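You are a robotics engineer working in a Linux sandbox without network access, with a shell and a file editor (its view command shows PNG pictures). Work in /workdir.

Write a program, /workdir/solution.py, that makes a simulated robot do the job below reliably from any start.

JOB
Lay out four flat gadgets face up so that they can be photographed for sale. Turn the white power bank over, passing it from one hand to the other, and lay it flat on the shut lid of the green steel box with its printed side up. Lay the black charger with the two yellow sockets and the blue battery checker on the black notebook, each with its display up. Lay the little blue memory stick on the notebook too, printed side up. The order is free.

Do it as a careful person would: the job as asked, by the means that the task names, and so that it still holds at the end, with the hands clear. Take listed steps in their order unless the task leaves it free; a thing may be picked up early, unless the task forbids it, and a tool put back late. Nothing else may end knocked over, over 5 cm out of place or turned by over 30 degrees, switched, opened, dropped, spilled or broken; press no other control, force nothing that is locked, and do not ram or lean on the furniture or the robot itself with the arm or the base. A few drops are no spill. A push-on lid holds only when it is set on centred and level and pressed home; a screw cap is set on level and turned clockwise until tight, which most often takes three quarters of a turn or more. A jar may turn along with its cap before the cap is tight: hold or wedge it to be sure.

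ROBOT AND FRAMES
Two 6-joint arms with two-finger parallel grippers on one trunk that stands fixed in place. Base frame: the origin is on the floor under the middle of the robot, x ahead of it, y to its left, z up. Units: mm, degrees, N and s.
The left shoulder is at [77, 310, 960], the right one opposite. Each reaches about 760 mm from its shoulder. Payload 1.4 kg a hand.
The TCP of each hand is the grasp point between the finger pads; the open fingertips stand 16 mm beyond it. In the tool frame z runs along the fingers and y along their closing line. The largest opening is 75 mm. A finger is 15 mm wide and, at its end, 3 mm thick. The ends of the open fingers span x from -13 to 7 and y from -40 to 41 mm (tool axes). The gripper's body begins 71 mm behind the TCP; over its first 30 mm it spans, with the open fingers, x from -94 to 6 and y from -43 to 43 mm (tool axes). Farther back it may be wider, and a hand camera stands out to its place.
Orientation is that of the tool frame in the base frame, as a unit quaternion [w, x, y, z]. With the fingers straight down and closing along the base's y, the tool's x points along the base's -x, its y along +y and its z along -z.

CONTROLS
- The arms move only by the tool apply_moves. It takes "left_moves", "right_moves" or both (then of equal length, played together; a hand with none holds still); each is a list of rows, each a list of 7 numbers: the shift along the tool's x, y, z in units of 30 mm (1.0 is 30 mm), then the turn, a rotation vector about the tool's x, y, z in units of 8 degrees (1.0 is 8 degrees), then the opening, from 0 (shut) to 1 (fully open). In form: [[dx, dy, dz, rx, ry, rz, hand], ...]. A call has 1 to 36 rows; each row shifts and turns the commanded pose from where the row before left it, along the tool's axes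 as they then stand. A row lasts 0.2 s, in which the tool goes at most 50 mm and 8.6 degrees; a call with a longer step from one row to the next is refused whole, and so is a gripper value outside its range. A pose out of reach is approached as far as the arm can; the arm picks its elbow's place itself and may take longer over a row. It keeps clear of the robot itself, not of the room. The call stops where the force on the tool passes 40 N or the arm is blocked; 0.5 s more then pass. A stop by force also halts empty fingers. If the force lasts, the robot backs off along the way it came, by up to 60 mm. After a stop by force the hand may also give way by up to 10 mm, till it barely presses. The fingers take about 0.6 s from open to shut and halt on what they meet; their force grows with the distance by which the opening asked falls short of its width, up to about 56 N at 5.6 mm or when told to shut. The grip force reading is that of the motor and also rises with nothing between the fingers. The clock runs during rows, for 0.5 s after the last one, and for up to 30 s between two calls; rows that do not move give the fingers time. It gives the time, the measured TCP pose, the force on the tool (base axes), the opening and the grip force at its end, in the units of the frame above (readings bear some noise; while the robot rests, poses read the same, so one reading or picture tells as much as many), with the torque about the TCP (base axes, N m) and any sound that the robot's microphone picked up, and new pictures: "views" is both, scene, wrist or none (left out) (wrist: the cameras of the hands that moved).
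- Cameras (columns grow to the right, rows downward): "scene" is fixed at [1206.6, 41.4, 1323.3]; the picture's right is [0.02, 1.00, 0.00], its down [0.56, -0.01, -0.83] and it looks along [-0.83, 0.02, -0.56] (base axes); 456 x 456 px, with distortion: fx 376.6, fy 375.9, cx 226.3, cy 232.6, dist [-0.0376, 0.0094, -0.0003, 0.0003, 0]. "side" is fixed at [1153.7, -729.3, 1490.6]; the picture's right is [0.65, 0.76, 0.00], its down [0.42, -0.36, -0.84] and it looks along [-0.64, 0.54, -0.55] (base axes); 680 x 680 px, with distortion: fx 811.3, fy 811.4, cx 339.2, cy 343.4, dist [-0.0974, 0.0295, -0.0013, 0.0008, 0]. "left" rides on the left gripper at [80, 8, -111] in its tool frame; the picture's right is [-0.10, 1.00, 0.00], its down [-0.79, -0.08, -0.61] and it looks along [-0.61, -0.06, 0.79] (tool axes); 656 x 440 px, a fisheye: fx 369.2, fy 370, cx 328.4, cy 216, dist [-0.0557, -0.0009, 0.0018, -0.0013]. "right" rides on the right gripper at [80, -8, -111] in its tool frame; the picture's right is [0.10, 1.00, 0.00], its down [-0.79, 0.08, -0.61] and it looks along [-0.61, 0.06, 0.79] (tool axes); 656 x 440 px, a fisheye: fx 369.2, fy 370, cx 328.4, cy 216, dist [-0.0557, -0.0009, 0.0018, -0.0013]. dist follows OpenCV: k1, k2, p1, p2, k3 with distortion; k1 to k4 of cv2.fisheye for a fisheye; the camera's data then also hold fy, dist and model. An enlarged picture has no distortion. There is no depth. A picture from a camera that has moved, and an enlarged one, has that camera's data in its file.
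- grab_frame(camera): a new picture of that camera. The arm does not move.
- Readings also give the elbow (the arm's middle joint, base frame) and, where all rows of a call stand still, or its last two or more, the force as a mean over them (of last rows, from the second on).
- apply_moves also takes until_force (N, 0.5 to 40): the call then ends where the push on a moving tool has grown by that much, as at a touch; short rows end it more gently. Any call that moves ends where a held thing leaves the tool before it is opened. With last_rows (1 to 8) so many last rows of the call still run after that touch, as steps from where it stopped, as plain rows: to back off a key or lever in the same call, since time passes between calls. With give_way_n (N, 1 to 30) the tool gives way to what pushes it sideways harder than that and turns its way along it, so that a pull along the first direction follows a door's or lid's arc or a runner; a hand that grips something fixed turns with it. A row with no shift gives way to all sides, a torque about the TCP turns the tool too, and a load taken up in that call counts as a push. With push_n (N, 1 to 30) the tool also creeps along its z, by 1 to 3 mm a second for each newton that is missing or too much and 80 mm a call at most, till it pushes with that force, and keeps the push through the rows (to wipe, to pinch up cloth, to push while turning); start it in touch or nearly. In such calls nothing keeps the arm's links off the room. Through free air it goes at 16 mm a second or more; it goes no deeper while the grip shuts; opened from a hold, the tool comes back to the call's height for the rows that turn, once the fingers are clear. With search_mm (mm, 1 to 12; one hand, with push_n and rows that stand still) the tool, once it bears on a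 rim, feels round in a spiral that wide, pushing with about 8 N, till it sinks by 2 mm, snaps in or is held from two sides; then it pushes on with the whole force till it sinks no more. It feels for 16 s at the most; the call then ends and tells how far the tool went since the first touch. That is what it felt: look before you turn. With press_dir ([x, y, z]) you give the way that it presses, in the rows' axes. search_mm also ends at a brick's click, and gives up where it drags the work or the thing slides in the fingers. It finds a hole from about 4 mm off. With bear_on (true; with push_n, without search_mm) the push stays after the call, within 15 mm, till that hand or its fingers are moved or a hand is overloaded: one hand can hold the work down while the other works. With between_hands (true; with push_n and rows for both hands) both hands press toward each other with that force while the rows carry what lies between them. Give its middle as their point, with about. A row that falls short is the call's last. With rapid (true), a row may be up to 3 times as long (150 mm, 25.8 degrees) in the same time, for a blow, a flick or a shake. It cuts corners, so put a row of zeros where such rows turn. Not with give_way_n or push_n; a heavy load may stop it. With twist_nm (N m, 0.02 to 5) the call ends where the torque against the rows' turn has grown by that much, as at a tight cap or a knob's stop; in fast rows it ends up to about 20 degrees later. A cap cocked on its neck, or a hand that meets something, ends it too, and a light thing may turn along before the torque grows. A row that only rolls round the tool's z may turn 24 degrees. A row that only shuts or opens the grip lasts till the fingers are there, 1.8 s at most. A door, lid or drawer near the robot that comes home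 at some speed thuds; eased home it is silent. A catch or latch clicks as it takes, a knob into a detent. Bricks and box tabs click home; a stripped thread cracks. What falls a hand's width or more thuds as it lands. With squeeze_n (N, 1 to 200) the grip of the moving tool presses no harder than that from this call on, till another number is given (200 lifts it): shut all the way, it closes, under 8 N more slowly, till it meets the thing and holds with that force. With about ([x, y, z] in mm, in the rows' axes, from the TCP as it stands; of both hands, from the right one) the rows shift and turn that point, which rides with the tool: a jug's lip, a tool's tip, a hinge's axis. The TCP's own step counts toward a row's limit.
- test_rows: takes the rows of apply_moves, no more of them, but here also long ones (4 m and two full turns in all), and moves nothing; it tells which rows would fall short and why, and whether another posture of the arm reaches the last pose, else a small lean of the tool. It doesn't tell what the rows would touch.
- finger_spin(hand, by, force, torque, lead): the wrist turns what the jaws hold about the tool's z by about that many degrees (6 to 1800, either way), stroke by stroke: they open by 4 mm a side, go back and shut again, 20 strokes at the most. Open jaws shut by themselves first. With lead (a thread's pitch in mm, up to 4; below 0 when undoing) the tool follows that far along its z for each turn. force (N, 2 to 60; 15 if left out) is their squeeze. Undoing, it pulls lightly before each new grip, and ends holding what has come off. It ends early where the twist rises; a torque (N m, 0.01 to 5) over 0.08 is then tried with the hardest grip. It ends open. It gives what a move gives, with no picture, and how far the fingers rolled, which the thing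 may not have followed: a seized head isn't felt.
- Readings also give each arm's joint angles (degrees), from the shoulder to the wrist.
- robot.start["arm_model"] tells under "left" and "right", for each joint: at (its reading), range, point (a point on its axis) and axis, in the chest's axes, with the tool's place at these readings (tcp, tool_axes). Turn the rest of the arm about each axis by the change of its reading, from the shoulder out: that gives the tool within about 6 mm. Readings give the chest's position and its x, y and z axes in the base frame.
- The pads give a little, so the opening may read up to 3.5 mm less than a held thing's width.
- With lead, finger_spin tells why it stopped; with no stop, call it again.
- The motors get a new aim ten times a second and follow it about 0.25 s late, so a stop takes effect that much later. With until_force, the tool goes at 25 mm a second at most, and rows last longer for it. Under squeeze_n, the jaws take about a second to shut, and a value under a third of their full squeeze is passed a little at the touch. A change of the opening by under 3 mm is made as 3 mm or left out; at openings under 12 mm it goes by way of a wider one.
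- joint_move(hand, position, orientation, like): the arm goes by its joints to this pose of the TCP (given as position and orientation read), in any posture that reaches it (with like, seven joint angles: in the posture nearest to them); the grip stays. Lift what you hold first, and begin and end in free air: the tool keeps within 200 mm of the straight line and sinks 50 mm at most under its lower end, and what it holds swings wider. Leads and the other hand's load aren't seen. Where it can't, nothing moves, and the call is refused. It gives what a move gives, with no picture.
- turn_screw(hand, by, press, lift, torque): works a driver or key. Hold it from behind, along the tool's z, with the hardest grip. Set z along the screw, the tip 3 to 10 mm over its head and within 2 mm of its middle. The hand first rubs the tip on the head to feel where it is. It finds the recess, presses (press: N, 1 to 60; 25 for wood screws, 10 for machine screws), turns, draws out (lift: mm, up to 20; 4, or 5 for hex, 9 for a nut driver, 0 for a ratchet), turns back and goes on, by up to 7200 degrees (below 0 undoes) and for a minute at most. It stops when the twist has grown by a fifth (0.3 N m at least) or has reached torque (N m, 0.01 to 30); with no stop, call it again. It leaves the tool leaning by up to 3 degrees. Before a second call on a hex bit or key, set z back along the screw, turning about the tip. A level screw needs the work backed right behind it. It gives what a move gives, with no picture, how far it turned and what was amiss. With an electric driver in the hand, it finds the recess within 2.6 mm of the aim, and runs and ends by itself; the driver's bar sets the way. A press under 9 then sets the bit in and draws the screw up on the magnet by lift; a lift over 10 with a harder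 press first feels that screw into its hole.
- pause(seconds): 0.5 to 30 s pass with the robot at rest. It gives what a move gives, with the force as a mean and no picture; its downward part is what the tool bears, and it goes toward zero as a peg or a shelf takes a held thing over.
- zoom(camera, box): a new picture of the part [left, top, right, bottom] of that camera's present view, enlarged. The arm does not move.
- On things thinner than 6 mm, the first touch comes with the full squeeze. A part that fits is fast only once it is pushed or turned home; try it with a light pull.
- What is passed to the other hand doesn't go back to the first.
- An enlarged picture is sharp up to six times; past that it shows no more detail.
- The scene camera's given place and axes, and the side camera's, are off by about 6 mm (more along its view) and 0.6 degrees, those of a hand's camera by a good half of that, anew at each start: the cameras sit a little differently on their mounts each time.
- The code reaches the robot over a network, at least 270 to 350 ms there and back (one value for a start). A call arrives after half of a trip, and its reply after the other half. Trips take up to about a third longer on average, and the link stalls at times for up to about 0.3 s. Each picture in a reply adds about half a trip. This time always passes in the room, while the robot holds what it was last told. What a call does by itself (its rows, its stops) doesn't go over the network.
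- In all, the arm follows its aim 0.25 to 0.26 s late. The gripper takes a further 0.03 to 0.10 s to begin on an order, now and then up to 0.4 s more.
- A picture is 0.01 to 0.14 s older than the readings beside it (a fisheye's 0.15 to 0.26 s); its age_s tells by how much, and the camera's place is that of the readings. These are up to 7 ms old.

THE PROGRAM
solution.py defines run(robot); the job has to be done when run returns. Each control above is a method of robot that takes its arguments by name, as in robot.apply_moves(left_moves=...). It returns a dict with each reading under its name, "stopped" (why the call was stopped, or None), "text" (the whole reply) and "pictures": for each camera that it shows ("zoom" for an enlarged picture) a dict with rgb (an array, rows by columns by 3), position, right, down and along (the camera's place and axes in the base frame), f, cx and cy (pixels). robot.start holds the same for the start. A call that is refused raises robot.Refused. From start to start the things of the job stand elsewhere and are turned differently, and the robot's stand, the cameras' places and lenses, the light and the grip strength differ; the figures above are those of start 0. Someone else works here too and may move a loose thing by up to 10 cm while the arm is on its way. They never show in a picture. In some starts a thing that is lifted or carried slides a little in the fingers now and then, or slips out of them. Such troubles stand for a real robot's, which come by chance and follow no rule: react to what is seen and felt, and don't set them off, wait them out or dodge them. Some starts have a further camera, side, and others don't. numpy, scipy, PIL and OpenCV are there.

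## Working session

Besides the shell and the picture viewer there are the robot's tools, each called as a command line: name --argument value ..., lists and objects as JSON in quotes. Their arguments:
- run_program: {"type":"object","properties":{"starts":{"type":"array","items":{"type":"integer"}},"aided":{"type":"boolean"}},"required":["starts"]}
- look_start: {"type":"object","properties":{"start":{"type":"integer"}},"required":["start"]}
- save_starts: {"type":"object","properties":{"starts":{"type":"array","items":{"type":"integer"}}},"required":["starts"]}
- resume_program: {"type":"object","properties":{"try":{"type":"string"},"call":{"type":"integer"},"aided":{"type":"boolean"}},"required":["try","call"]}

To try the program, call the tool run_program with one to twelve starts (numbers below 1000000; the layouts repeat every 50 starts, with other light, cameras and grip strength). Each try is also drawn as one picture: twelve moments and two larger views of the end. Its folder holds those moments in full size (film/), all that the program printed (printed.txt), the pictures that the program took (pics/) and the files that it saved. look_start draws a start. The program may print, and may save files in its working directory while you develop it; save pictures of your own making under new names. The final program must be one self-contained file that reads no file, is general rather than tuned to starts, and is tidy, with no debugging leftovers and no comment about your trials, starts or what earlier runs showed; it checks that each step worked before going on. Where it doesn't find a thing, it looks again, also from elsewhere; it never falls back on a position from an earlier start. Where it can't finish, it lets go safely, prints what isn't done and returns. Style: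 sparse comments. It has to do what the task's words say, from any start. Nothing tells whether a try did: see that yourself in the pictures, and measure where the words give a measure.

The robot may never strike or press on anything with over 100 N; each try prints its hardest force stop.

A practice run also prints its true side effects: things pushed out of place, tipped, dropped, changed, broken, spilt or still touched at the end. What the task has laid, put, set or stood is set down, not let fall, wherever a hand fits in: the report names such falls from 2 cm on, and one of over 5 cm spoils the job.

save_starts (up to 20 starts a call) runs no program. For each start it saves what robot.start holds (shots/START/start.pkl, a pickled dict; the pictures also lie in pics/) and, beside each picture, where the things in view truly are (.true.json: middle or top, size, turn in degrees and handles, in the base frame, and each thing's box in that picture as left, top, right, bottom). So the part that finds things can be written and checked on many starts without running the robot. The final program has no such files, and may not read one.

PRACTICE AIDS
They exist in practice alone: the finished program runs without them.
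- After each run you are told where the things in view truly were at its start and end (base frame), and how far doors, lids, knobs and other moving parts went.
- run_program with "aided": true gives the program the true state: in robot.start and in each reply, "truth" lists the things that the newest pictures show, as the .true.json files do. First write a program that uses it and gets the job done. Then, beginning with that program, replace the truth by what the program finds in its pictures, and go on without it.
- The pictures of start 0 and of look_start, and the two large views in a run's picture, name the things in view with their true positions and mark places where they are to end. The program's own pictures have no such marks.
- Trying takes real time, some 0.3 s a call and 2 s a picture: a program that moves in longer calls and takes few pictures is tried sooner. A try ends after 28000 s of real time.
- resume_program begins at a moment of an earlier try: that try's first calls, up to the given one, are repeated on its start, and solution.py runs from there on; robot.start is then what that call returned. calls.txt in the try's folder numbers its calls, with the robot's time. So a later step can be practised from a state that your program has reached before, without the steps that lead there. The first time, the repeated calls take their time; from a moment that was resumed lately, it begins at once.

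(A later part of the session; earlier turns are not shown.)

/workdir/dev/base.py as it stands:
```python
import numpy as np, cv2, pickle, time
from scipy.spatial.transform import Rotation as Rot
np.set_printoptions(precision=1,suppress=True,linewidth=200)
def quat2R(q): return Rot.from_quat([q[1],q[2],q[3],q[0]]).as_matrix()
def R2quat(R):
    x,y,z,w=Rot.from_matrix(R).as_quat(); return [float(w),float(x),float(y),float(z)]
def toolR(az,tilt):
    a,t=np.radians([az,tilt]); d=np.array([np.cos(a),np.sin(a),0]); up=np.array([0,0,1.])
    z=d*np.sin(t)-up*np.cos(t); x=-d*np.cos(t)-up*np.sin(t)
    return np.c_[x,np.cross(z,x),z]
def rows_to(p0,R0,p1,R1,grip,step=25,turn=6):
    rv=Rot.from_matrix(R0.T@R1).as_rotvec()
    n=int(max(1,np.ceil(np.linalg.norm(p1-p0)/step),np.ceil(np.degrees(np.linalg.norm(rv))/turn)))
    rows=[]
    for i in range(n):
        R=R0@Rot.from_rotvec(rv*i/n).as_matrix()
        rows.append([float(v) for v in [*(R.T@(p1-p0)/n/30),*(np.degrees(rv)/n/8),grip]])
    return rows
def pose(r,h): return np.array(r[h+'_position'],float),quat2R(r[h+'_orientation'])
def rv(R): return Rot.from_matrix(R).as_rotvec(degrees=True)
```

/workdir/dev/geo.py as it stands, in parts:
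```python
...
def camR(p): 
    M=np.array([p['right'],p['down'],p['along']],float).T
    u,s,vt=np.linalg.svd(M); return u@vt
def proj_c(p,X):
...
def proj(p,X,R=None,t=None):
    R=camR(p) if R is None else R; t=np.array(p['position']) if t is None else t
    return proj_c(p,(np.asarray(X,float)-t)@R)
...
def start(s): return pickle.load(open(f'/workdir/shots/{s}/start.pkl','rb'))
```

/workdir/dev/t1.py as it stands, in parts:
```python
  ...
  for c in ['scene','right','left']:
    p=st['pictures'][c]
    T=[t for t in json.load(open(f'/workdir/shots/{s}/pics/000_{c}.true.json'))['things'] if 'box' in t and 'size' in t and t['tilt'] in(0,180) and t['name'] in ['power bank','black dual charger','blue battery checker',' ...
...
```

View /workdir/v/a.png

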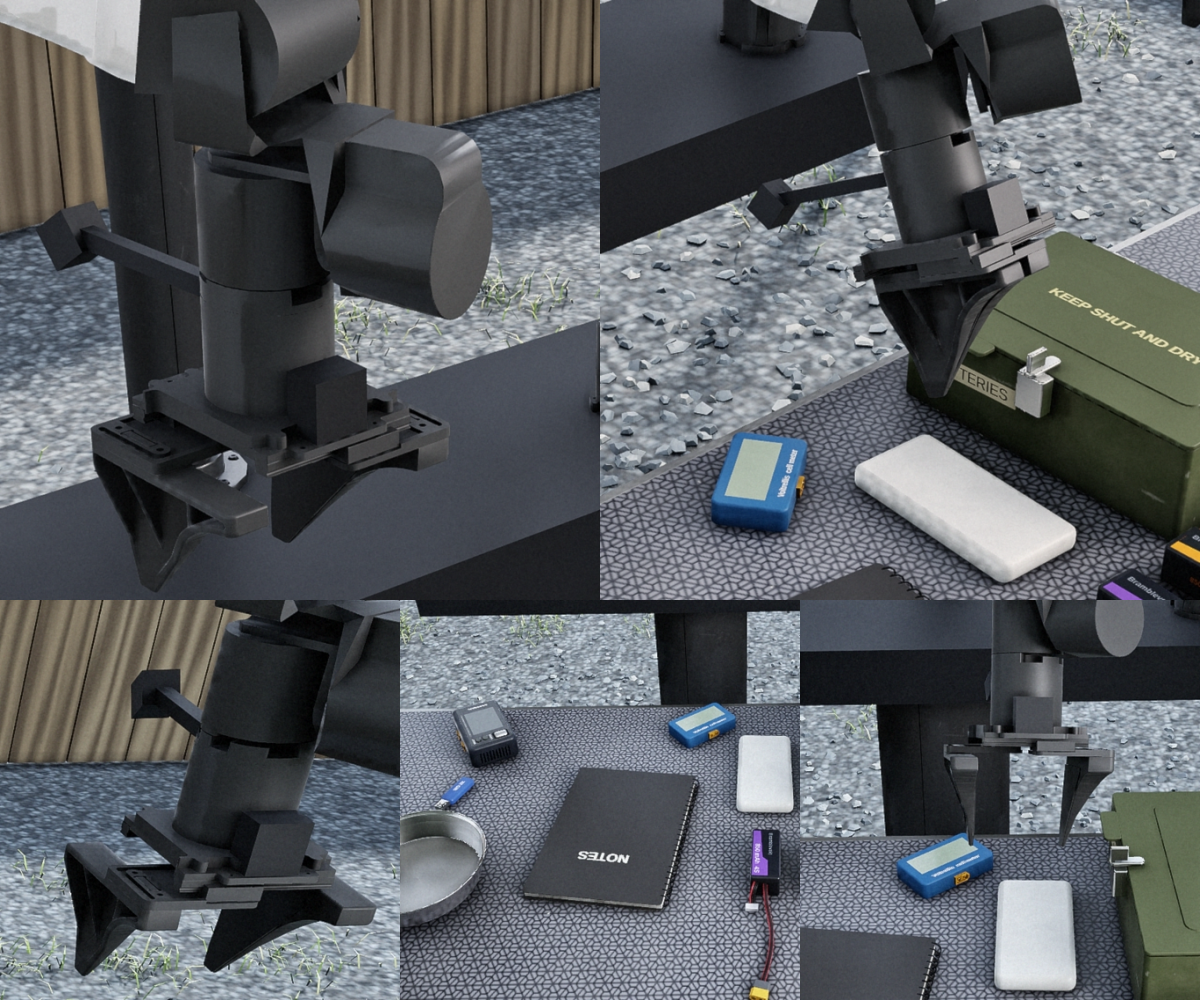

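View /workdir/v/b.png

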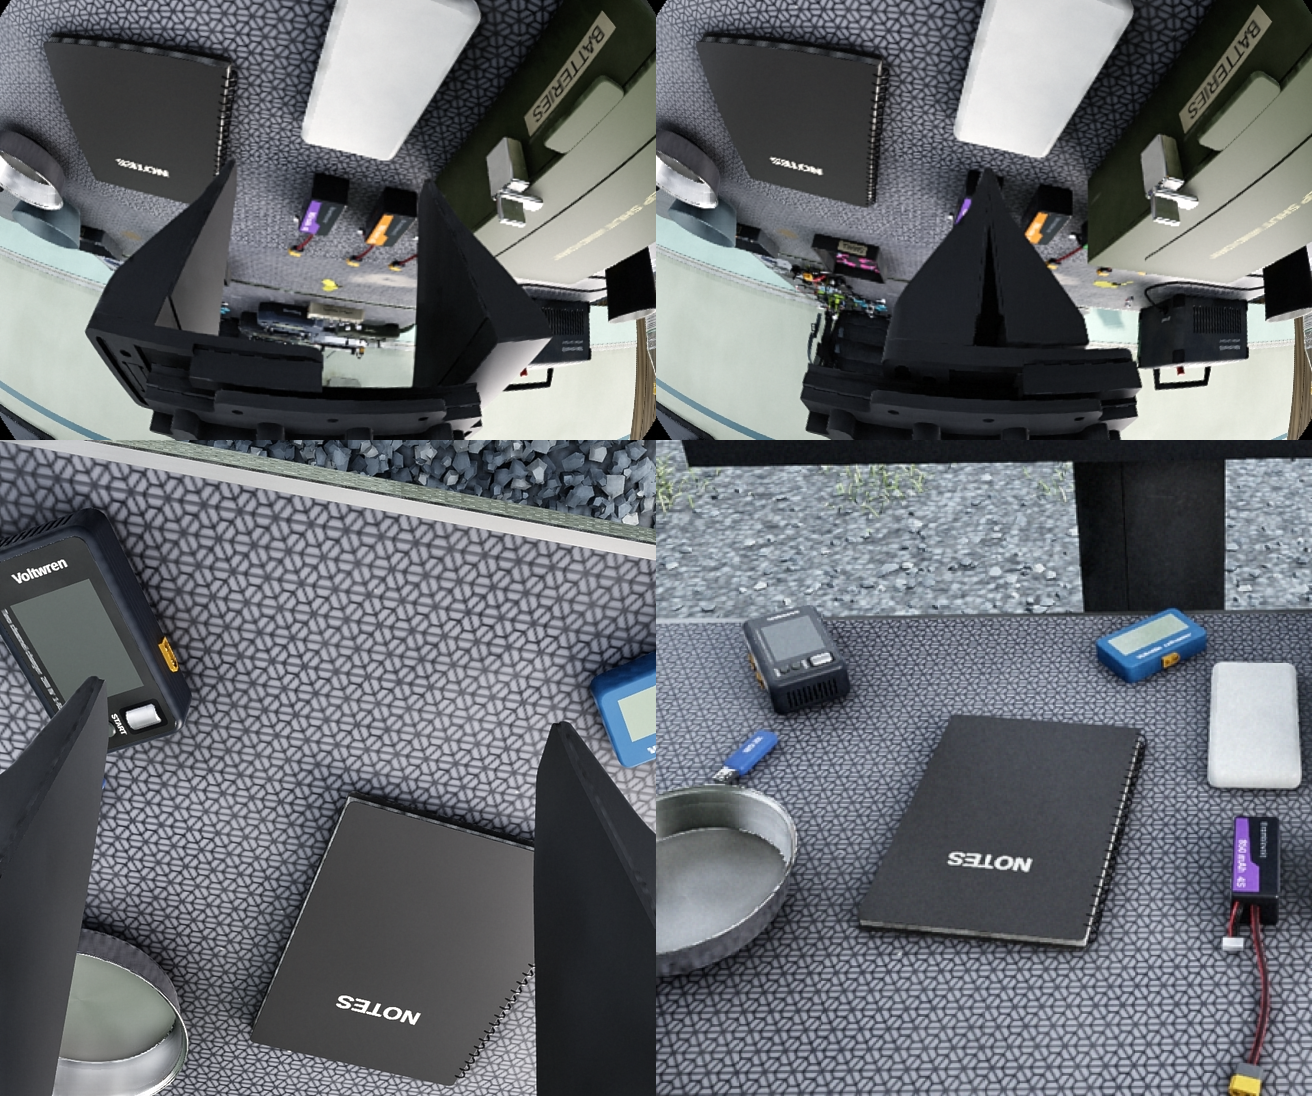

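```bash
cd /workdir/dev; cat >> geo.py <<'E'
def load(path):
    p=json.load(open(path+'.json')); p['rgb']=cv2.imread(path+'.png')[...,::-1].copy()
    for k in('position','right','down','along'): p[k]=np.array(p[k])
    return p
def ortho(p,x0,x1,y0,y1,res,z=720,R=None,t=None):
    X,Y=np.meshgrid(np.arange(x0,x1,res),np.arange(y0,y1,res),indexing='ij')
    uv=proj(p,np.stack([X,Y,np.full_like(X,z)],-1),R,t).astype(np.float32)
    return cv2.remap(p['rgb'],uv[...,0],uv[...,1],cv2.INTER_CUBIC)
def save(n,im): cv2.imwrite('/workdir/v/'+n+'.png',im[...,::-1] if im.ndim==3 else im)
E
cat > t3.py <<'E'
from geo import *
p=load('/workdir/runs/003_start0/pics/003_zoom')
o=ortho(p,600,856,-250,6,0.5); 
o=ortho(p,300,556,-240,16,0.5)
p2=load('/workdir/runs/003_start0/pics/004_zoom')
o2=ortho(p2,300,556,-240,16,0.5)
def spec(o):
    g=o.astype(float).mean(2); g=g-cv2.GaussianBlur(g,(0,0),8); w=np.hanning(512); F=np.abs(np.fft.fftshift(np.fft.fft2(g*w[:,None]*w,(1024,1024))))
    from scipy.ndimage import maximum_filter
    m=(F==maximum_filter(F,9)); ij=np.argwhere(m); v=F[m]; 
    for k in np.argsort(-v)[:40]:
        f=(ij[k]-512)/512
        if f[0]>0 or (f[0]==0 and f[1]>0): print(f.round(4),round(1/np.hypot(*f),2),round(np.degrees(np.arctan2(f[1],f[0])),1),int(v[k]))
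    return np.repeat(np.clip(F[384:640,384:640]/F.max()*400,0,255).astype(np.uint8).repeat(2,0).repeat(2,1)[...,None],3,2)
save('a',np.vstack([np.hstack([o,o2]),np.hstack([spec(o),spec(o2)])]))
E
python3 t3.py | head -24
```

```text
[ 0.1055 -0.1855] 4.69 -60.4 373273
[0.1074 0.1875] 4.63 60.2 346165
[0.1074 0.0625] 8.05 30.2 292905
[ 0.1074 -0.0605] 8.11 -29.4 273798
[0.    0.123] 8.13 90.0 249671
[0.1426 0.    ] 7.01 0.0 248883
[ 0.0703 -0.123 ] 7.06 -60.3 241901
[0.0723 0.125 ] 6.93 60.0 239127
[0.2148 0.002 ] 4.65 0.5 214607
[0.002 0.248] 4.03 89.5 197933
[ 0.1426 -0.123 ] 5.31 -40.8 168255
[0.0371 0.1855] 5.28 78.7 167757
[ 0.0352 -0.1855] 5.3 -79.3 159946
[ 0.1777 -0.0605] 5.33 -18.8 151665
[0.1426 0.125 ] 5.27 41.2 136944
[ 0.2129 -0.123 ] 4.07 -30.0 128628
[0.1777 0.0625] 5.31 19.4 123279
[ 0.0703 -0.248 ] 3.88 -74.2 97731
[0.0723 0.248 ] 3.87 73.8 96139
[ 0.1406 -0.248 ] 3.51 -60.4 88481
[ 0.2031 -0.0176] 4.9 -4.9 471829
[ 0.0898 -0.1875] 4.81 -64.4 444462
[0.1133 0.1699] 4.9 56.3 433676
[0.1055 0.0508] 8.54 25.7 333139
```

View /workdir/v/a.png

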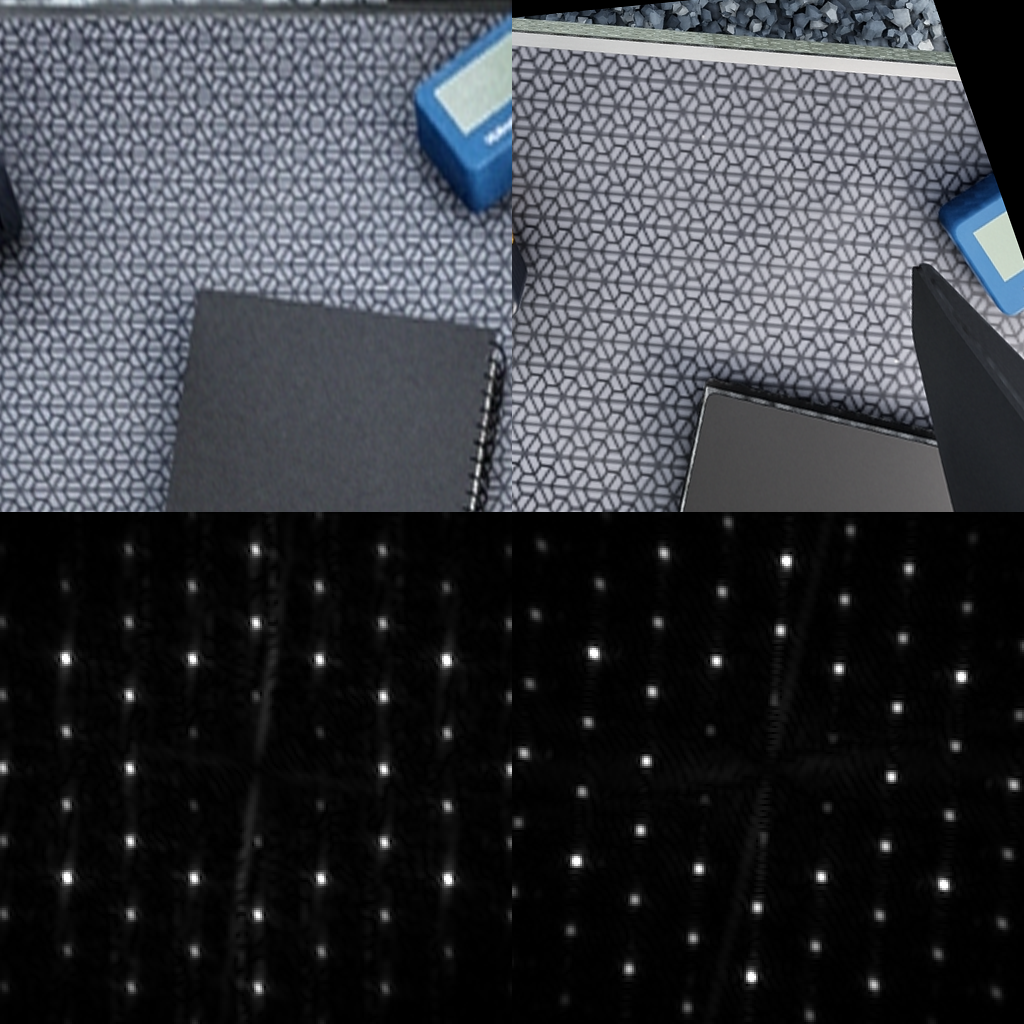

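```bash
cd /workdir/dev; cat > mat.py <<'E'
from geo import *
TABLE=720.
PITCH=14.0
def waves():
    out=[]
    for a in (0,60,120): out.append((3/PITCH*np.array([np.cos(np.radians(a)),np.sin(np.radians(a))])))
    for a in (30,90,150): out.append((np.sqrt(3)/PITCH*np.array([np.cos(np.radians(a)),np.sin(np.radians(a))])))
    return np.array(out)
def mat_pose(p,R=None,t=None,dbg=False,K=None):
    K=waves() if K is None else K
    R=camR(p) if R is None else R; t=np.array(p['position'],float) if t is None else t.copy()
    g=np.log(cv2.cvtColor(p['rgb'],cv2.COLOR_RGB2GRAY).astype(np.float32)+10)
    H,W=g.shape
    # region
    X,Y=np.meshgrid(np.arange(100,1000,10.),np.arange(-700,700,10.),indexing='ij')
    def img(X,Y):
        Q=(np.stack([X,Y,np.full_like(X,TABLE)],-1)-t)@R
        uv=proj_c(p,Q); ok=(Q[...,2]>.3*np.linalg.norm(Q,axis=-1))&(uv[...,0]>0)&(uv[...,0]<W-1)&(uv[...,1]>0)&(uv[...,1]<H-1)
        return uv,ok
    uv,ok=img(X,Y)
    a=np.gradient(uv,10.,axis=0);b=np.gradient(uv,10.,axis=1)
    area=np.abs(a[...,0]*b[...,1]-a[...,1]*b[...,0])
    ok&=area>.35
    if ok.sum()<30: return None
    x0,x1,y0,y1=X[ok].min(),X[ok].max(),Y[ok].min(),Y[ok].max()
    c=4
    X,Y=np.meshgrid(x0+np.arange((x1-x0)//c*c),y0+np.arange((y1-y0)//c*c),indexing='ij')
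    size=(X.shape[1]//c,X.shape[0]//c)
    small=lambda A:cv2.resize(A.astype(np.float32),size,interpolation=cv2.INTER_AREA)
    car=[np.exp(-2j*np.pi*k[0]*X[:,:1]).astype(np.complex64)*np.exp(-2j*np.pi*k[1]*Y[:1]).astype(np.complex64) for k in K]
    Xs,Ys=small(X),small(Y)
    for lag in (2,2,5,12,30,None):
        uv,ok=img(X,Y); uv=uv.astype(np.float32)
        o=cv2.remap(g,uv[...,0],uv[...,1],cv2.INTER_CUBIC,borderMode=cv2.BORDER_REPLICATE)
        o=(o-cv2.GaussianBlur(o,(0,0),3))*ok
        blur=lambda A:cv2.GaussianBlur(small(A),(0,0),1.6)
        E=np.sqrt(blur(o*o))+.02
        C=[(blur(o*w.real)+1j*blur(o*w.imag))/E for w in car]
        if lag is None: break
        coh=np.sqrt(sum(np.abs(z)**2 for z in C))
        wt=np.clip((coh-.25)/.15,0,1)
        v=np.stack([Xs-t[0],Ys-t[1],np.full_like(Xs,TABLE-t[2])],-1)
        J=[]
        for e in np.eye(3):
            w=np.cross(e,v); J.append(w[...,:2]-v[...,:2]*(w[...,2:]/v[...,2:]))
        J.append(-v[...,:2]/v[...,2:]); J=np.stack(J,-1)
        A=[];B=[];Wt=[]
        for k,z in zip(K,C):
            ph=2*np.pi*np.einsum('i,...ij->...j',k,J); z=z*wt
            for s0,s1 in((np.s_[:-lag:2,::2],np.s_[lag::2,::2]),(np.s_[::2,:-lag:2],np.s_[::2,lag::2])):
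                d=(z[s1]*z[s0].conj()).ravel(); m=np.abs(d)>.005
                A.append((ph[s1]-ph[s0]).reshape(-1,4)[m]);B.append(np.angle(d[m]));Wt.append(np.abs(d[m]))
        A,B,Wt=map(np.concatenate,(A,B,Wt))
        if len(B)<100: continue
        x=np.zeros(4); w=Wt
        for it in range(5):
            x=np.linalg.solve((A.T*w)@A+np.diag([1,1,1,1e-5]),(A.T*w)@B)
            r=B-A@x; w=Wt/(1+(r/.2)**2)
        R=Rot.from_rotvec(x[:3]).as_matrix()@R; t[2]+=x[3]
    coh=np.sqrt(sum(np.abs(z)**2 for z in C)); wt=np.clip((coh-.25)/.15,0,1)
    q=np.array([np.sum(z*wt)/max(np.sum(np.abs(z)*wt),1e-6) for z in C])
    if dbg: return R,t,q,wt,C
    return R,t,q,wt.sum()*c*c/100
if __name__=='__main__':
    import time
    np.set_printoptions(precision=2,suppress=True,linewidth=200)
    def rep(n,p):
        t0=time.time(); o=mat_pose(p)
        if o is None: print(n,None); return
        R,t,q,a=o
        d=Rot.from_matrix(R@camR(p).T).as_rotvec(degrees=True)
        print(n,d,'dz %.1f'%(t[2]-p['position'][2]),np.abs(q),int(a),'%.1fs'%(time.time()-t0))
    for n in ['003_zoom','004_zoom','000_right','069_right','070_right','072_right','071_zoom','073_zoom','000_side','000_scene']: rep(n,load('/workdir/runs/003_start0/pics/'+n))
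    for s in range(14):
        for c in ('left','right'): rep((s,c),start(s)['pictures'][c])
E
python3 mat.py
```

```text
003_zoom [-0.5  -0.07  0.28] dz -0.7 [0.99 1.   0.99 0.96 0.96 0.98] 1402 0.2s
004_zoom [-1.09  2.52  4.19] dz -0.2 [0.99 1.   0.99 0.98 0.98 0.99] 671 0.2s
000_right [-1.06  2.5   4.21] dz 0.3 [0.91 0.96 0.95 0.93 0.87 0.95] 913 0.2s
069_right [-4.58  2.76  4.08] dz -0.9 [0.94 0.97 0.95 0.95 0.63 0.95] 540 0.2s
070_right [-4.74  2.31  3.67] dz -2.2 [0.95 0.96 0.95 0.95 0.58 0.95] 538 0.1s
072_right [-4.73  2.29  3.67] dz -2.1 [0.95 0.96 0.95 0.96 0.59 0.96] 527 0.1s
071_zoom [ 0.08  0.2  -0.27] dz -8.7 [0.98 0.98 0.98 0.91 0.83 0.89] 471 0.3s
073_zoom [-0.5  -0.06  0.28] dz -0.7 [0.99 0.98 0.98 0.9  0.78 0.92] 432 0.1s
000_side [ 0.06  0.19 -0.27] dz -8.7 [0.99 0.99 0.98 0.98 0.95 0.98] 2264 0.4s
000_scene [-0.49 -0.12  0.28] dz -1.1 [0.99 0.99 0.99 0.98 0.93 0.97] 308 0.0s
(0, 'left') [-1.06  0.24  1.79] dz 1.9 [0.97 0.98 0.98 0.97 0.97 0.97] 805 0.2s
(0, 'right') [-1.06  2.5   4.21] dz 0.3 [0.91 0.96 0.95 0.93 0.87 0.95] 913 0.2s
(1, 'left') [-1.19 -0.16  1.35] dz -4.8 [0.93 0.97 0.95 0.97 0.94 0.96] 1032 0.2s
(1, 'right') [-0.99 -1.81  0.34] dz -1.9 [0.96 0.99 0.98 0.98 0.97 0.98] 1387 0.2s
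(2, 'left') [2.84 1.67 3.65] dz -5.4 [0.93 0.97 0.95 0.97 0.89 0.94] 1130 0.2s
(2, 'right') [-1.67 -2.21  0.54] dz -5.6 [0.96 0.98 0.98 0.98 0.93 0.96] 1494 0.3s
(3, 'left') [ 0.52 -2.09  1.06] dz -3.6 [0.92 0.96 0.93 0.97 0.9  0.92] 1080 0.3s
(3, 'right') [-0.29  1.43 -1.23] dz -3.0 [0.94 0.98 0.97 0.97 0.95 0.97] 1319 0.3s
(4, 'left') [ 3.87  0.88 -0.5 ] dz 1.3 [0.93 0.97 0.96 0.97 0.91 0.95] 1175 0.2s
(4, 'right') [ 0.07  0.45 -4.64] dz -4.4 [0.91 0.97 0.97 0.98 0.95 0.94] 1246 0.2s
(5, 'left') [-0.63  3.2   0.98] dz 0.2 [0.96 0.98 0.98 0.97 0.95 0.97] 1015 0.2s
(5, 'right') [-2.31  1.54  0.88] dz 6.9 [0.95 0.97 0.96 0.97 0.95 0.98] 1299 0.2s
(6, 'left') [-0.55 -2.76  0.01] dz -7.1 [0.94 0.97 0.96 0.95 0.89 0.95] 1125 0.3s
(6, 'right') [-0.84  2.67 -5.1 ] dz -0.6 [0.89 0.97 0.97 0.96 0.95 0.97] 1245 0.2s
(7, 'left') [ 2.11 -0.16  0.89] dz 0.9 [0.93 0.97 0.96 0.97 0.91 0.95] 1112 0.3s
(7, 'right') [ 1.89 -2.76  1.71] dz -2.2 [0.94 0.98 0.96 0.98 0.95 0.96] 1259 0.2s
(8, 'left') [ 1.8  -4.07 -0.13] dz 2.9 [0.97 0.98 0.99 0.97 0.89 0.96] 911 0.2s
(8, 'right') [ 0.79 -3.12 -1.3 ] dz -3.1 [0.95 0.98 0.98 0.98 0.94 0.98] 1502 0.3s
(9, 'left') [ 0.67 -4.4  -1.8 ] dz -9.4 [0.94 0.97 0.98 0.96 0.87 0.96] 1018 0.2s
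(9, 'right') [ 0.41 -1.79 -0.05] dz -3.4 [0.94 0.97 0.96 0.98 0.98 0.99] 1123 0.2s
(10, 'left') [-0.4   0.21 -0.48] dz -8.5 [0.95 0.98 0.97 0.96 0.87 0.95] 999 0.2s
(10, 'right') [ 0.36  1.52 -1.14] dz 7.0 [0.96 0.98 0.98 0.98 0.92 0.97] 1321 0.2s
(11, 'left') [ 0.35 -0.11  0.69] dz 0.9 [0.94 0.98 0.97 0.97 0.89 0.96] 1083 0.2s
(11, 'right') [-0.15 -1.68  1.81] dz -3.2 [0.92 0.97 0.97 0.96 0.98 0.97] 1098 0.2s
(12, 'left') [ 1.64 -0.13 -3.46] dz -4.3 [0.94 0.94 0.9  0.97 0.91 0.96] 745 0.2s
(12, 'right') [ 2.32 -1.42  0.88] dz 1.0 [0.97 0.98 0.98 0.98 0.96 0.98] 1212 0.2s
(13, 'left') [ 2.68 -0.37  2.15] dz -1.0 [0.93 0.97 0.96 0.95 0.94 0.96] 777 0.2s
(13, 'right') [-0.92 -3.39  3.08] dz -4.2 [0.93 0.98 0.97 0.98 0.93 0.97] 1261 0.2s
```

```bash
cd /workdir/dev; cat > t4.py <<'E'
from mat import *
np.set_printoptions(precision=2,suppress=True,linewidth=200)
for c in ('side','scene'):
    L=[]
    for s in range(30):
        p=start(s)['pictures'][c]; o=mat_pose(p)
        if o is None or o[3]<200: continue
        R,t,q,a=o; L.append([*Rot.from_matrix(R@camR(p).T).as_rotvec(degrees=True),t[2]-p['position'][2],(t[2]-720)/(p['position'][2]-720)*100-100])
    L=np.array(L); print(c,len(L),L.mean(0),L.std(0))
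from base import quat2R
for s in (0,1,2):
  st=start(s)
  for h in('left','right'):
    p=st['pictures'][h]; R=quat2R(st[h+'_orientation']); print(h,R.T@(p['position']-st[h+'_position']),(R.T@camR(p)).T.ravel(),p['f'],p['cx'],p['cy'],p['rgb'].shape)
ims=[]
for s in range(12):
    row=[]
    for h in('left','right'):
        p=start(s)['pictures'][h]; st=start(s); R=quat2R(st[h+'_orientation'])
        im=cv2.resize(p['rgb'][130:250,190:470],None,fx=1.25,fy=1.25,interpolation=cv2.INTER_CUBIC)
        for y in(-37.5,37.5):
            u=(proj(p,R@[0,y,16]+st[h+'_position'])-[190,130]+.5)*1.25
            cv2.circle(im,tuple(np.int32(u)),2,(255,0,0),-1)
        ims.append(im)
save('a',np.vstack([np.hstack(ims[i:i+4]) for i in range(0,24,4)]))
E
python3 t4.py
```

```text
Traceback (most recent call last):
  File "/workdir/dev/t4.py", line 6, in <module>
    p=start(s)['pictures'][c]; o=mat_pose(p)
                                 ~~~~~~~~^^^
  File "/workdir/dev/mat.py", line 31, in mat_pose
    Xs,Ys=small(X),small(Y)
          ~~~~~^^^
  File "/workdir/dev/mat.py", line 29, in <lambda>
    small=lambda A:cv2.resize(A.astype(np.float32),size,interpolation=cv2.INTER_AREA)
                   ~~~~~~~~~~^^^^^^^^^^^^^^^^^^^^^^^^^^^^^^^^^^^^^^^^^^^^^^^^^^^^^^^^
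cv2.error: OpenCV(4.12.0) /io/opencv/modules/imgproc/src/resize.cpp:4208: error: (-215:Assertion failed) !ssize.empty() in function 'resize'
```

View /workdir/v/a.png

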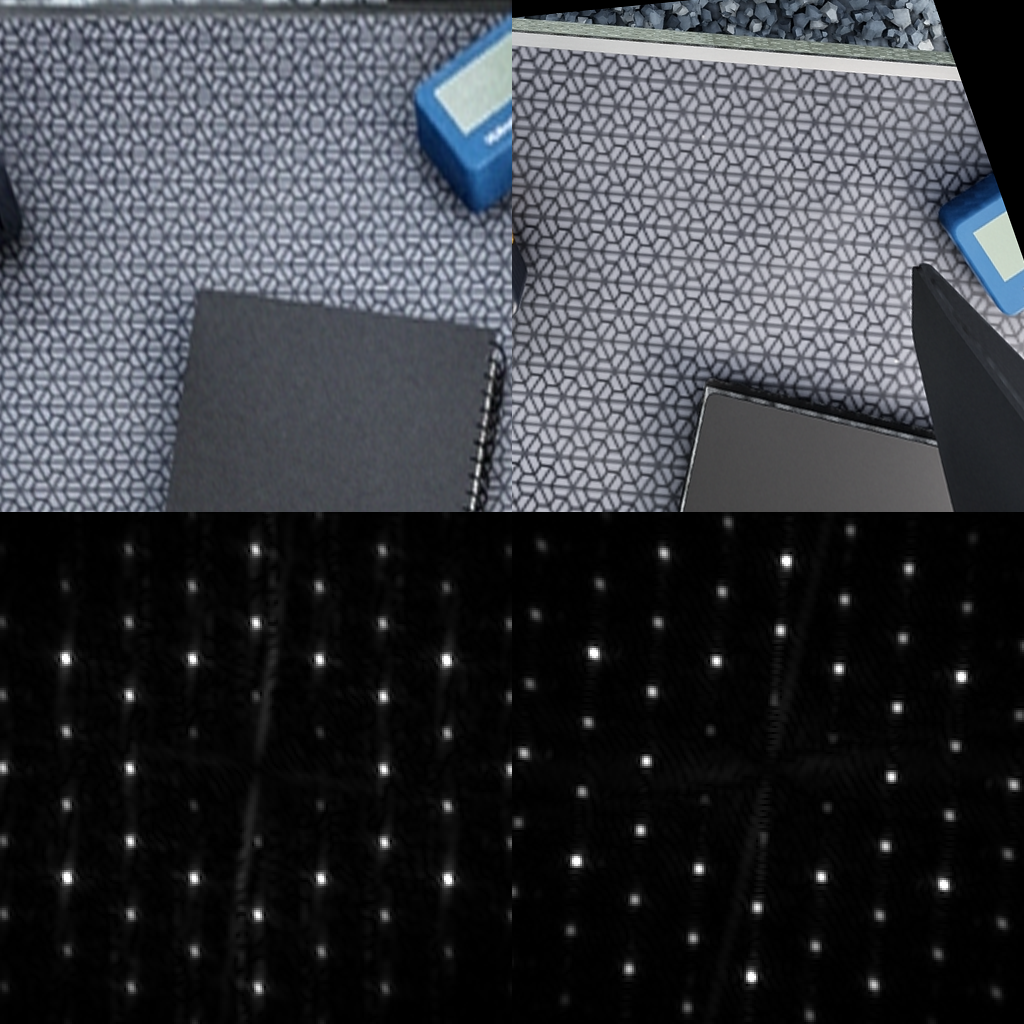

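```bash
cd /workdir/dev; sed -i 's/^    c=4$/    c=4\n    if min(x1-x0,y1-y0)<60: return None/' mat.py; python3 t4.py
```

```text
side 26 [ 0.01 -0.   -0.03 -3.97 -0.49] [0.22 0.18 0.18 3.59 0.46]
scene 16 [-0.08  0.01 -0.04 -5.67 -0.78] [0.4  0.32 0.29 4.29 0.59]
left [  80.1    8.  -110.2] [-0.1  1.   0.  -0.8 -0.1 -0.6 -0.6 -0.1  0.8] 369.2 328.4 216.0 (440, 656, 3)
right [  81.1   -7.5 -110.5] [ 0.1  1.   0.  -0.8  0.1 -0.6 -0.6  0.1  0.8] 369.2 328.4 216.0 (440, 656, 3)
left [  80.4    8.3 -110.2] [-0.1  1.   0.  -0.8 -0.1 -0.6 -0.6 -0.1  0.8] 369.2 328.4 216.0 (440, 656, 3)
right [  81.2   -7.  -110.8] [ 0.1  1.   0.  -0.8  0.1 -0.6 -0.6  0.1  0.8] 369.2 328.4 216.0 (440, 656, 3)
left [  80.3    7.7 -110. ] [-0.1  1.  -0.  -0.8 -0.1 -0.6 -0.6 -0.1  0.8] 369.2 328.4 216.0 (440, 656, 3)
right [  79.5   -7.8 -110.8] [ 0.1  1.  -0.  -0.8  0.1 -0.6 -0.6  0.1  0.8] 369.2 328.4 216.0 (440, 656, 3)
```

View /workdir/v/a.png

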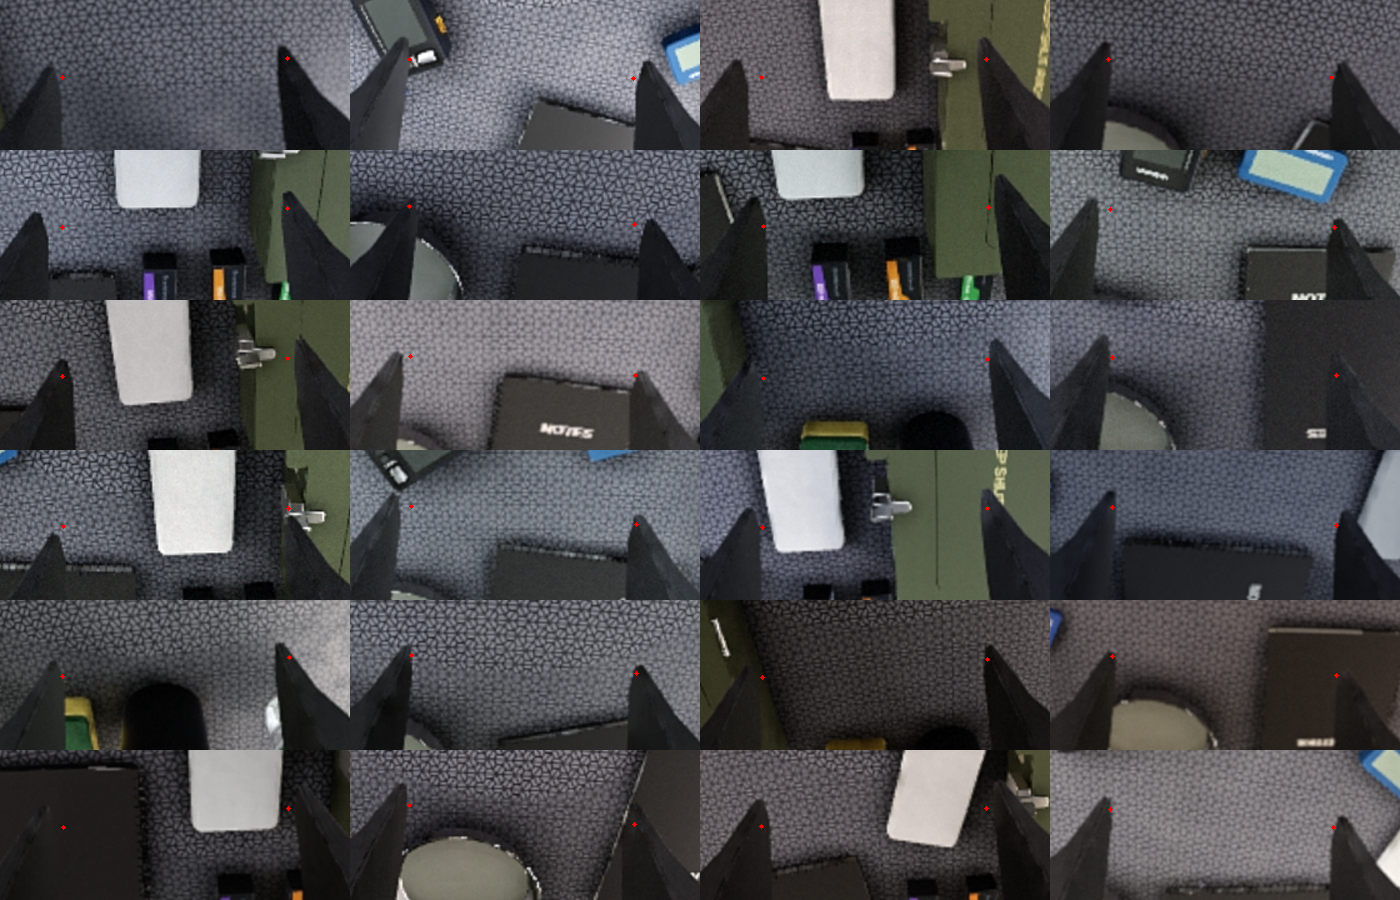

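```bash
cd /workdir; cat > dev/exp.py <<'E'
class Arm:
    def __init__(s,robot,h): s.robot=robot; s.h=h; s.r=robot.start; s.grip=1.; s.E=np.eye(3); s.e=np.zeros(3)
    def pose(s): return pose(s.r,s.h)
    def call(s,rows,**k):
        s.r=s.robot.apply_moves(**{s.h+'_moves':rows},**k); return s.r
    def go(s,p,R,n=2,grip=None,step=30,**k):
        if grip is not None: s.grip=grip
        for i in range(n):
            p0,R0=s.pose(); rows=rows_to(p0,R0,np.array(p,float)-s.e,s.E.T@R,s.grip,step=step)
            s.call(rows[:36],**k)
            if s.r['stopped']: print('STOP',s.r['stopped']); break
    def look(s):
        p=s.robot.grab_frame(camera=s.h)['pictures'][s.h]; R,t,q,a=mat_pose(p)
        p0,R0=s.pose(); s.E=R@camR(p).T; tcp=t+s.E@(p0-p['position']); s.e=np.array([0,0,tcp[2]-p0[2]])
        print('look',p0,rv(s.E),'e',tcp-p0,a); return p
    def show(s,tag):
        p,R=s.pose(); r=s.r; print(tag,r['time'],p,r[s.h+'_force'],r.get(s.h+'_mean force'),r[s.h+'_grip_width'],r[s.h+'_finger_force'],r['stopped'])
def thing(r,n): return [t for t in r['truth'] if t['name']==n][0]
E
mk(){ cat dev/base.py > solution.py; sed -n '1,/^def corners/p' dev/geo.py | head -n -1 >> solution.py; sed -n '2,/^if __name__/p' dev/mat.py | head -n -1 >> solution.py; cat dev/exp.py >> solution.py; }; mk
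cat >> solution.py <<'E'
def zoom_at(robot,cam,P,half):
    p=robot.start['pictures'][cam]; u=proj(p,P); h=half*p['f']/np.linalg.norm(P-p['position'])
    return robot.zoom(camera=cam,box=[int(u[0]-h),int(u[1]-h),int(u[0]+h),int(u[1]+h)])
def run(robot):
    A=Arm(robot,'right')
    A.go([400,-130,900],toolR(0,0)); A.look(); A.go([400,-130,860],toolR(0,0)); A.look()
    for g in (1,.5,0,1):
        A.call([[0,0,0,0,0,0,g]],views='wrist'); A.show(g)
        robot.zoom(camera='right',box=[208,100,448,340])
    sc=robot.start['pictures']['scene']['position']
    P=np.array([480,-100,1100.]); v=P-sc; v/=np.linalg.norm(v)
    w=np.cross(v,[0,0,1]); w/=np.linalg.norm(w); dn=np.cross(v,w)
    R=np.c_[v,np.cross(dn,v),dn]; print(R)
    P[2]=1000; A.go(P,toolR(0,-10)); A.look(); A.show('front')
    p,R=A.pose(); zoom_at(robot,'scene',p+R@[-20,0,-70],130); zoom_at(robot,'side',p+R@[-20,0,-70],130); print(A.E@R,p+A.e)
    A.go(P,toolR(90,0)); A.look(); A.show('prof')
    p,R=A.pose(); zoom_at(robot,'scene',p+R@[-20,0,-70],130); zoom_at(robot,'side',p+R@[-20,0,-70],130); print(A.E@R,p+A.e)
    A.go([397,-281,860],toolR(29,0)); A.look()
    A.go([397,-281,820],toolR(29,10)); A.look()
    A.go([397,-281,860],toolR(-61,20)); A.look()
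    A.go([508,-292,790],toolR(-22,20)); A.look()
    A.go([376,11,810],toolR(-53,10)); A.look()
    A.go([376,11,830],toolR(37,10)); A.look()
    A.go([450,80,830],toolR(60,30),grip=0); A.look()
    A.go([420,-130,830],toolR(0,20),grip=1)
    A.go([420,-130,760],toolR(0,20)); A.look(); A.go([420,-130,760],toolR(0,20)); A.look(); A.show('pre')
    A.go([420,-130,725],toolR(0,20),n=1,step=3,until_force=5); A.show('touch'); print(A.r['text'][:400]); A.look()
    A.call([[0,0,0,0,0,0,1]]*2); A.show('rest')
    A.go([420,-130,760],toolR(0,20),n=1); A.show('up')
    A.go([420,-130,725],toolR(0,20),n=1,step=1.5,until_force=10); A.show('touch'); A.look()
    A.go([420,-130,800],toolR(0,20),n=1); A.show('up')
    A.go([465,85,790],toolR(45,30),grip=.3); A.look(); A.go([465,85,770],toolR(45,30)); A.look()
    A.go([465,85,740],toolR(45,30),n=1,step=1.5,until_force=8); A.show('touch'); A.look()
    p,R=A.pose()
    print(thing(A.r,'power bank'))
    A.call(rows_to(p,R,p+[0,-40,0],R,.3,step=4),push_n=8,press_dir=list(R.T@[0,0,-1.]),views='both'); A.show('drag'); print(thing(A.r,'power bank'))
    p,R=A.pose(); A.go(p+[0,0,60],A.E@R,n=1,views='both');print(thing(A.r,'power bank'))
E
```

```text
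(no output)
```

run_program --starts '[0]' --aided true

```text
start 0: the program ran to its end; ended at 90 s after 70 calls; force stops 0; side effects: none; picture: runs/004_start0/film.png
truly, at the start (base frame, mm): power bank middle [479.0, 92.0, 728.0], turned 87.0 degrees; battery box lid middle [469.0, 248.0, 792.0], turned to -0.0 degrees (shut 0.0, open 105.0); black dual charger middle [397.0, -281.0, 736.0], turned 29.0 degrees; notebook middle [583.0, -80.0, 726.0], turned -98.0 degrees; blue battery checker middle [376.0, 11.0, 729.0], turned 127.0 degrees; usb stick middle [508.0, -292.0, 724.0], turned -22.0 degrees; dual charger current roller middle [424.0, -251.0, 751.0], turned to -0.0 degrees (shut 0.0, open 360.0); dual charger power inlet middle [400.0, -246.0, 734.0], slid to -0.0 (shut 0.0, open 0.0); dual charger start key middle [433.0, -268.0, 753.0], slid to -0.0 (shut 0.0, open 2.0); dual charger store key middle [437.0, -276.0, 753.0], slid to -0.0 (shut 0.0, open 2.0); dual charger left socket middle [399.0, -314.0, 734.0], slid to -0.0 (shut 0.0, open 0.0); lid middle [635.0, 630.0, 930.0], turned -90.0 degrees; dual charger right socket middle [423.0, -300.0, 734.0], slid to -0.0 (shut 0.0, open 0.0); mug middle [635.0, 510.0, 767.0], turned 30.0 degrees; green steel battery box middle [470.0, 244.0, 757.0], turned 0.0 degrees; water bottle middle [635.0, 630.0, 826.0], turned -90.0 degrees
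truly, at the end (base frame, mm): power bank middle [484.0, 76.0, 728.0], turned 83.0 degrees; battery box lid middle [469.0, 248.0, 792.0], turned to -0.0 degrees (shut 0.0, open 105.0); black dual charger middle [397.0, -281.0, 736.0], turned 29.0 degrees; notebook middle [583.0, -80.0, 726.0], turned -98.0 degrees; blue battery checker middle [376.0, 11.0, 729.0], turned 127.0 degrees; usb stick middle [508.0, -292.0, 724.0], turned -22.0 degrees; battery checker socket middle [396.0, 25.0, 729.0], slid to -0.0 (shut 0.0, open 0.0); battery box catch middle [470.0, 167.0, 799.0], turned to 0.0 degrees (shut 0.0, open 90.0); purple flight battery middle [651.0, 82.0, 733.0], turned -4.0 degrees; green steel battery box middle [470.0, 244.0, 757.0], turned 0.0 degrees; orange flight battery middle [651.0, 148.0, 733.0], turned 1.0 degrees; green flight battery middle [651.0, 212.0, 733.0], turned -2.0 degrees; purple battery lead middle [731.0, 83.0, 728.0]; dual charger current roller middle [424.0, -251.0, 751.0], turned to -0.0 degrees (shut 0.0, open 360.0); dual charger power inlet middle [400.0, -246.0, 734.0], slid to -0.0 (shut 0.0, open 0.0); orange battery lead middle [731.0, 156.0, 728.0]
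truly, parts that move: battery box lid turns from 0 (shut) to 105 (open) degrees: -0 at the start, -0 to -0 on the way, -0 at the end; dual charger current roller turns from 0 (shut) to 360 (open) degrees: -0 at the start, -0 to -0 on the way, -0 at the end; dual charger power inlet slides from 0 (shut) to 0 (open) mm: -0 at the start, -0 to -0 on the way, -0 at the end; dual charger start key slides from 0 (shut) to 2 (open) mm: -0 at the start, -0 to -0 on the way, -0 at the end; dual charger store key slides from 0 (shut) to 2 (open) mm: -0 at the start, -0 to -0 on the way, -0 at the end; dual charger left socket slides from 0 (shut) to 0 (open) mm: -0 at the start, -0 to -0 on the way, -0 at the end; dual charger right socket slides from 0 (shut) to 0 (open) mm: -0 at the start, -0 to -0 on the way, -0 at the end; battery checker socket slides from 0 (shut) to 0 (open) mm: -0 at the start, -0 to -0 on the way, -0 at the end
2.5  2.7  4. ] e [-4.2  4.3 -5.3] 527.7286
look [ 418.  -131.1  761.9] [-2.8  2.8  3.9] e [-4.   4.2 -6. ] 474.10648
pre 60.7 [ 418.  -131.1  761.9] [2.4, 0.9, -0.6] None 74.9 0.1 None
STOP stopped in row 7 (right hand): the force on the tool changed by as much as was asked; the commanded pose now lies on the row's line, as far along as the tool got
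touch 63.5 [ 419.4 -129.5  749.9] [-0.1, 0.6, -0.8] None 74.9 0.0 stopped in row 7 (right hand): the force on the tool changed by as much as was asked; the commanded pose now lies on the row's line, as far along as the tool got
time: 63.5
left_position: [344.3, 501.8, 930.6]
left_orientation: [0.002, -0.002, 1.0, 0.008]
left_force: [-0.2, -0.2, -0.9]
left_torque: [0.04, 0.0, -0.01]
left_grip_width: 74.9
left_finger_force: 0.1
left_joint angles: [-31.3, 25.1, 0.0, 85.0, 69.2, 90.6, -31.1]
left_elbow: [173.0, 369.0, 1199.1]
right_position: [419.4, -129.5, 749.9]
right_orientation: [0.197, 0.038, 0.98, 0.015]
right_force: [
look [ 419.4 -129.5  749.9] [-2.9  2.8  3.9] e [-3.9  4.3 -5.9] 400.81393
rest 65.2 [ 419.1 -129.8  749.6] [2.5, 1.4, -0.8] [2.77, 1.13, -1.58] 74.9 0.1 None
up 66.2 [ 417.1 -130.9  763.7] [5.6, 2.6, -3.0] None 74.9 0.1 None
touch 71.4 [ 423.6 -128.2  741.6] [-3.2, -1.5, 3.6] None 74.9 0.4 None
look [ 423.6 -128.2  741.6] [-3.   2.7  4. ] e [-3.7  4.5 -5.5] 362.20804
up 73.3 [ 415.2 -131.9  793. ] [0.5, 0.4, -2.3] None 74.9 0.0 None
look [465.9  85.1 794.7] [-4.4  0.6  3.5] e [-6.1  1.5 -9.6] 325.95428
look [467.6  85.6 778.5] [-4.3  0.4  3.8] e [-6.6  2.  -9.5] 304.6652
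STOP stopped in row 19 (right hand): the force on the tool changed by as much as was asked; the commanded pose now lies on the row's line, as far along as the tool got
touch 84.3 [465.8  84.6 761.9] [-3.3, -2.6, 0.1] None 22.7 0.0 stopped in row 19 (right hand): the force on the tool changed by as much as was asked; the commanded pose now lies on the row's line, as far along as the tool got
look [465.8  84.6 761.9] [0. 0. 0.] e [ 0. -0.  0.] 46.778458
{'name': 'power bank', 'centre': [479.0, 92.0, 728.0], 'size': [68.0, 140.0, 16.0], 'yaw': 87.0, 'tilt': 180, 'foot_top_z': [720.0, 736.0]}
drag 87.7 [474.3  76.5 760.9] [2.7, 6.2, 5.5] None 22.4 0.1 None
{'name': 'power bank', 'centre': [487.0, 90.0, 728.0], 'size': [68.0, 140.0, 16.0], 'yaw': 87.0, 'tilt': 180, 'foot_top_z': [720.0, 736.0]}
{'name': 'power bank', 'centre': [484.0, 76.0, 728.0], 'size': [68.0, 140.0, 16.0], 'yaw': 83.0, 'tilt': 180, 'foot_top_z': [720.0, 736.0]}
```

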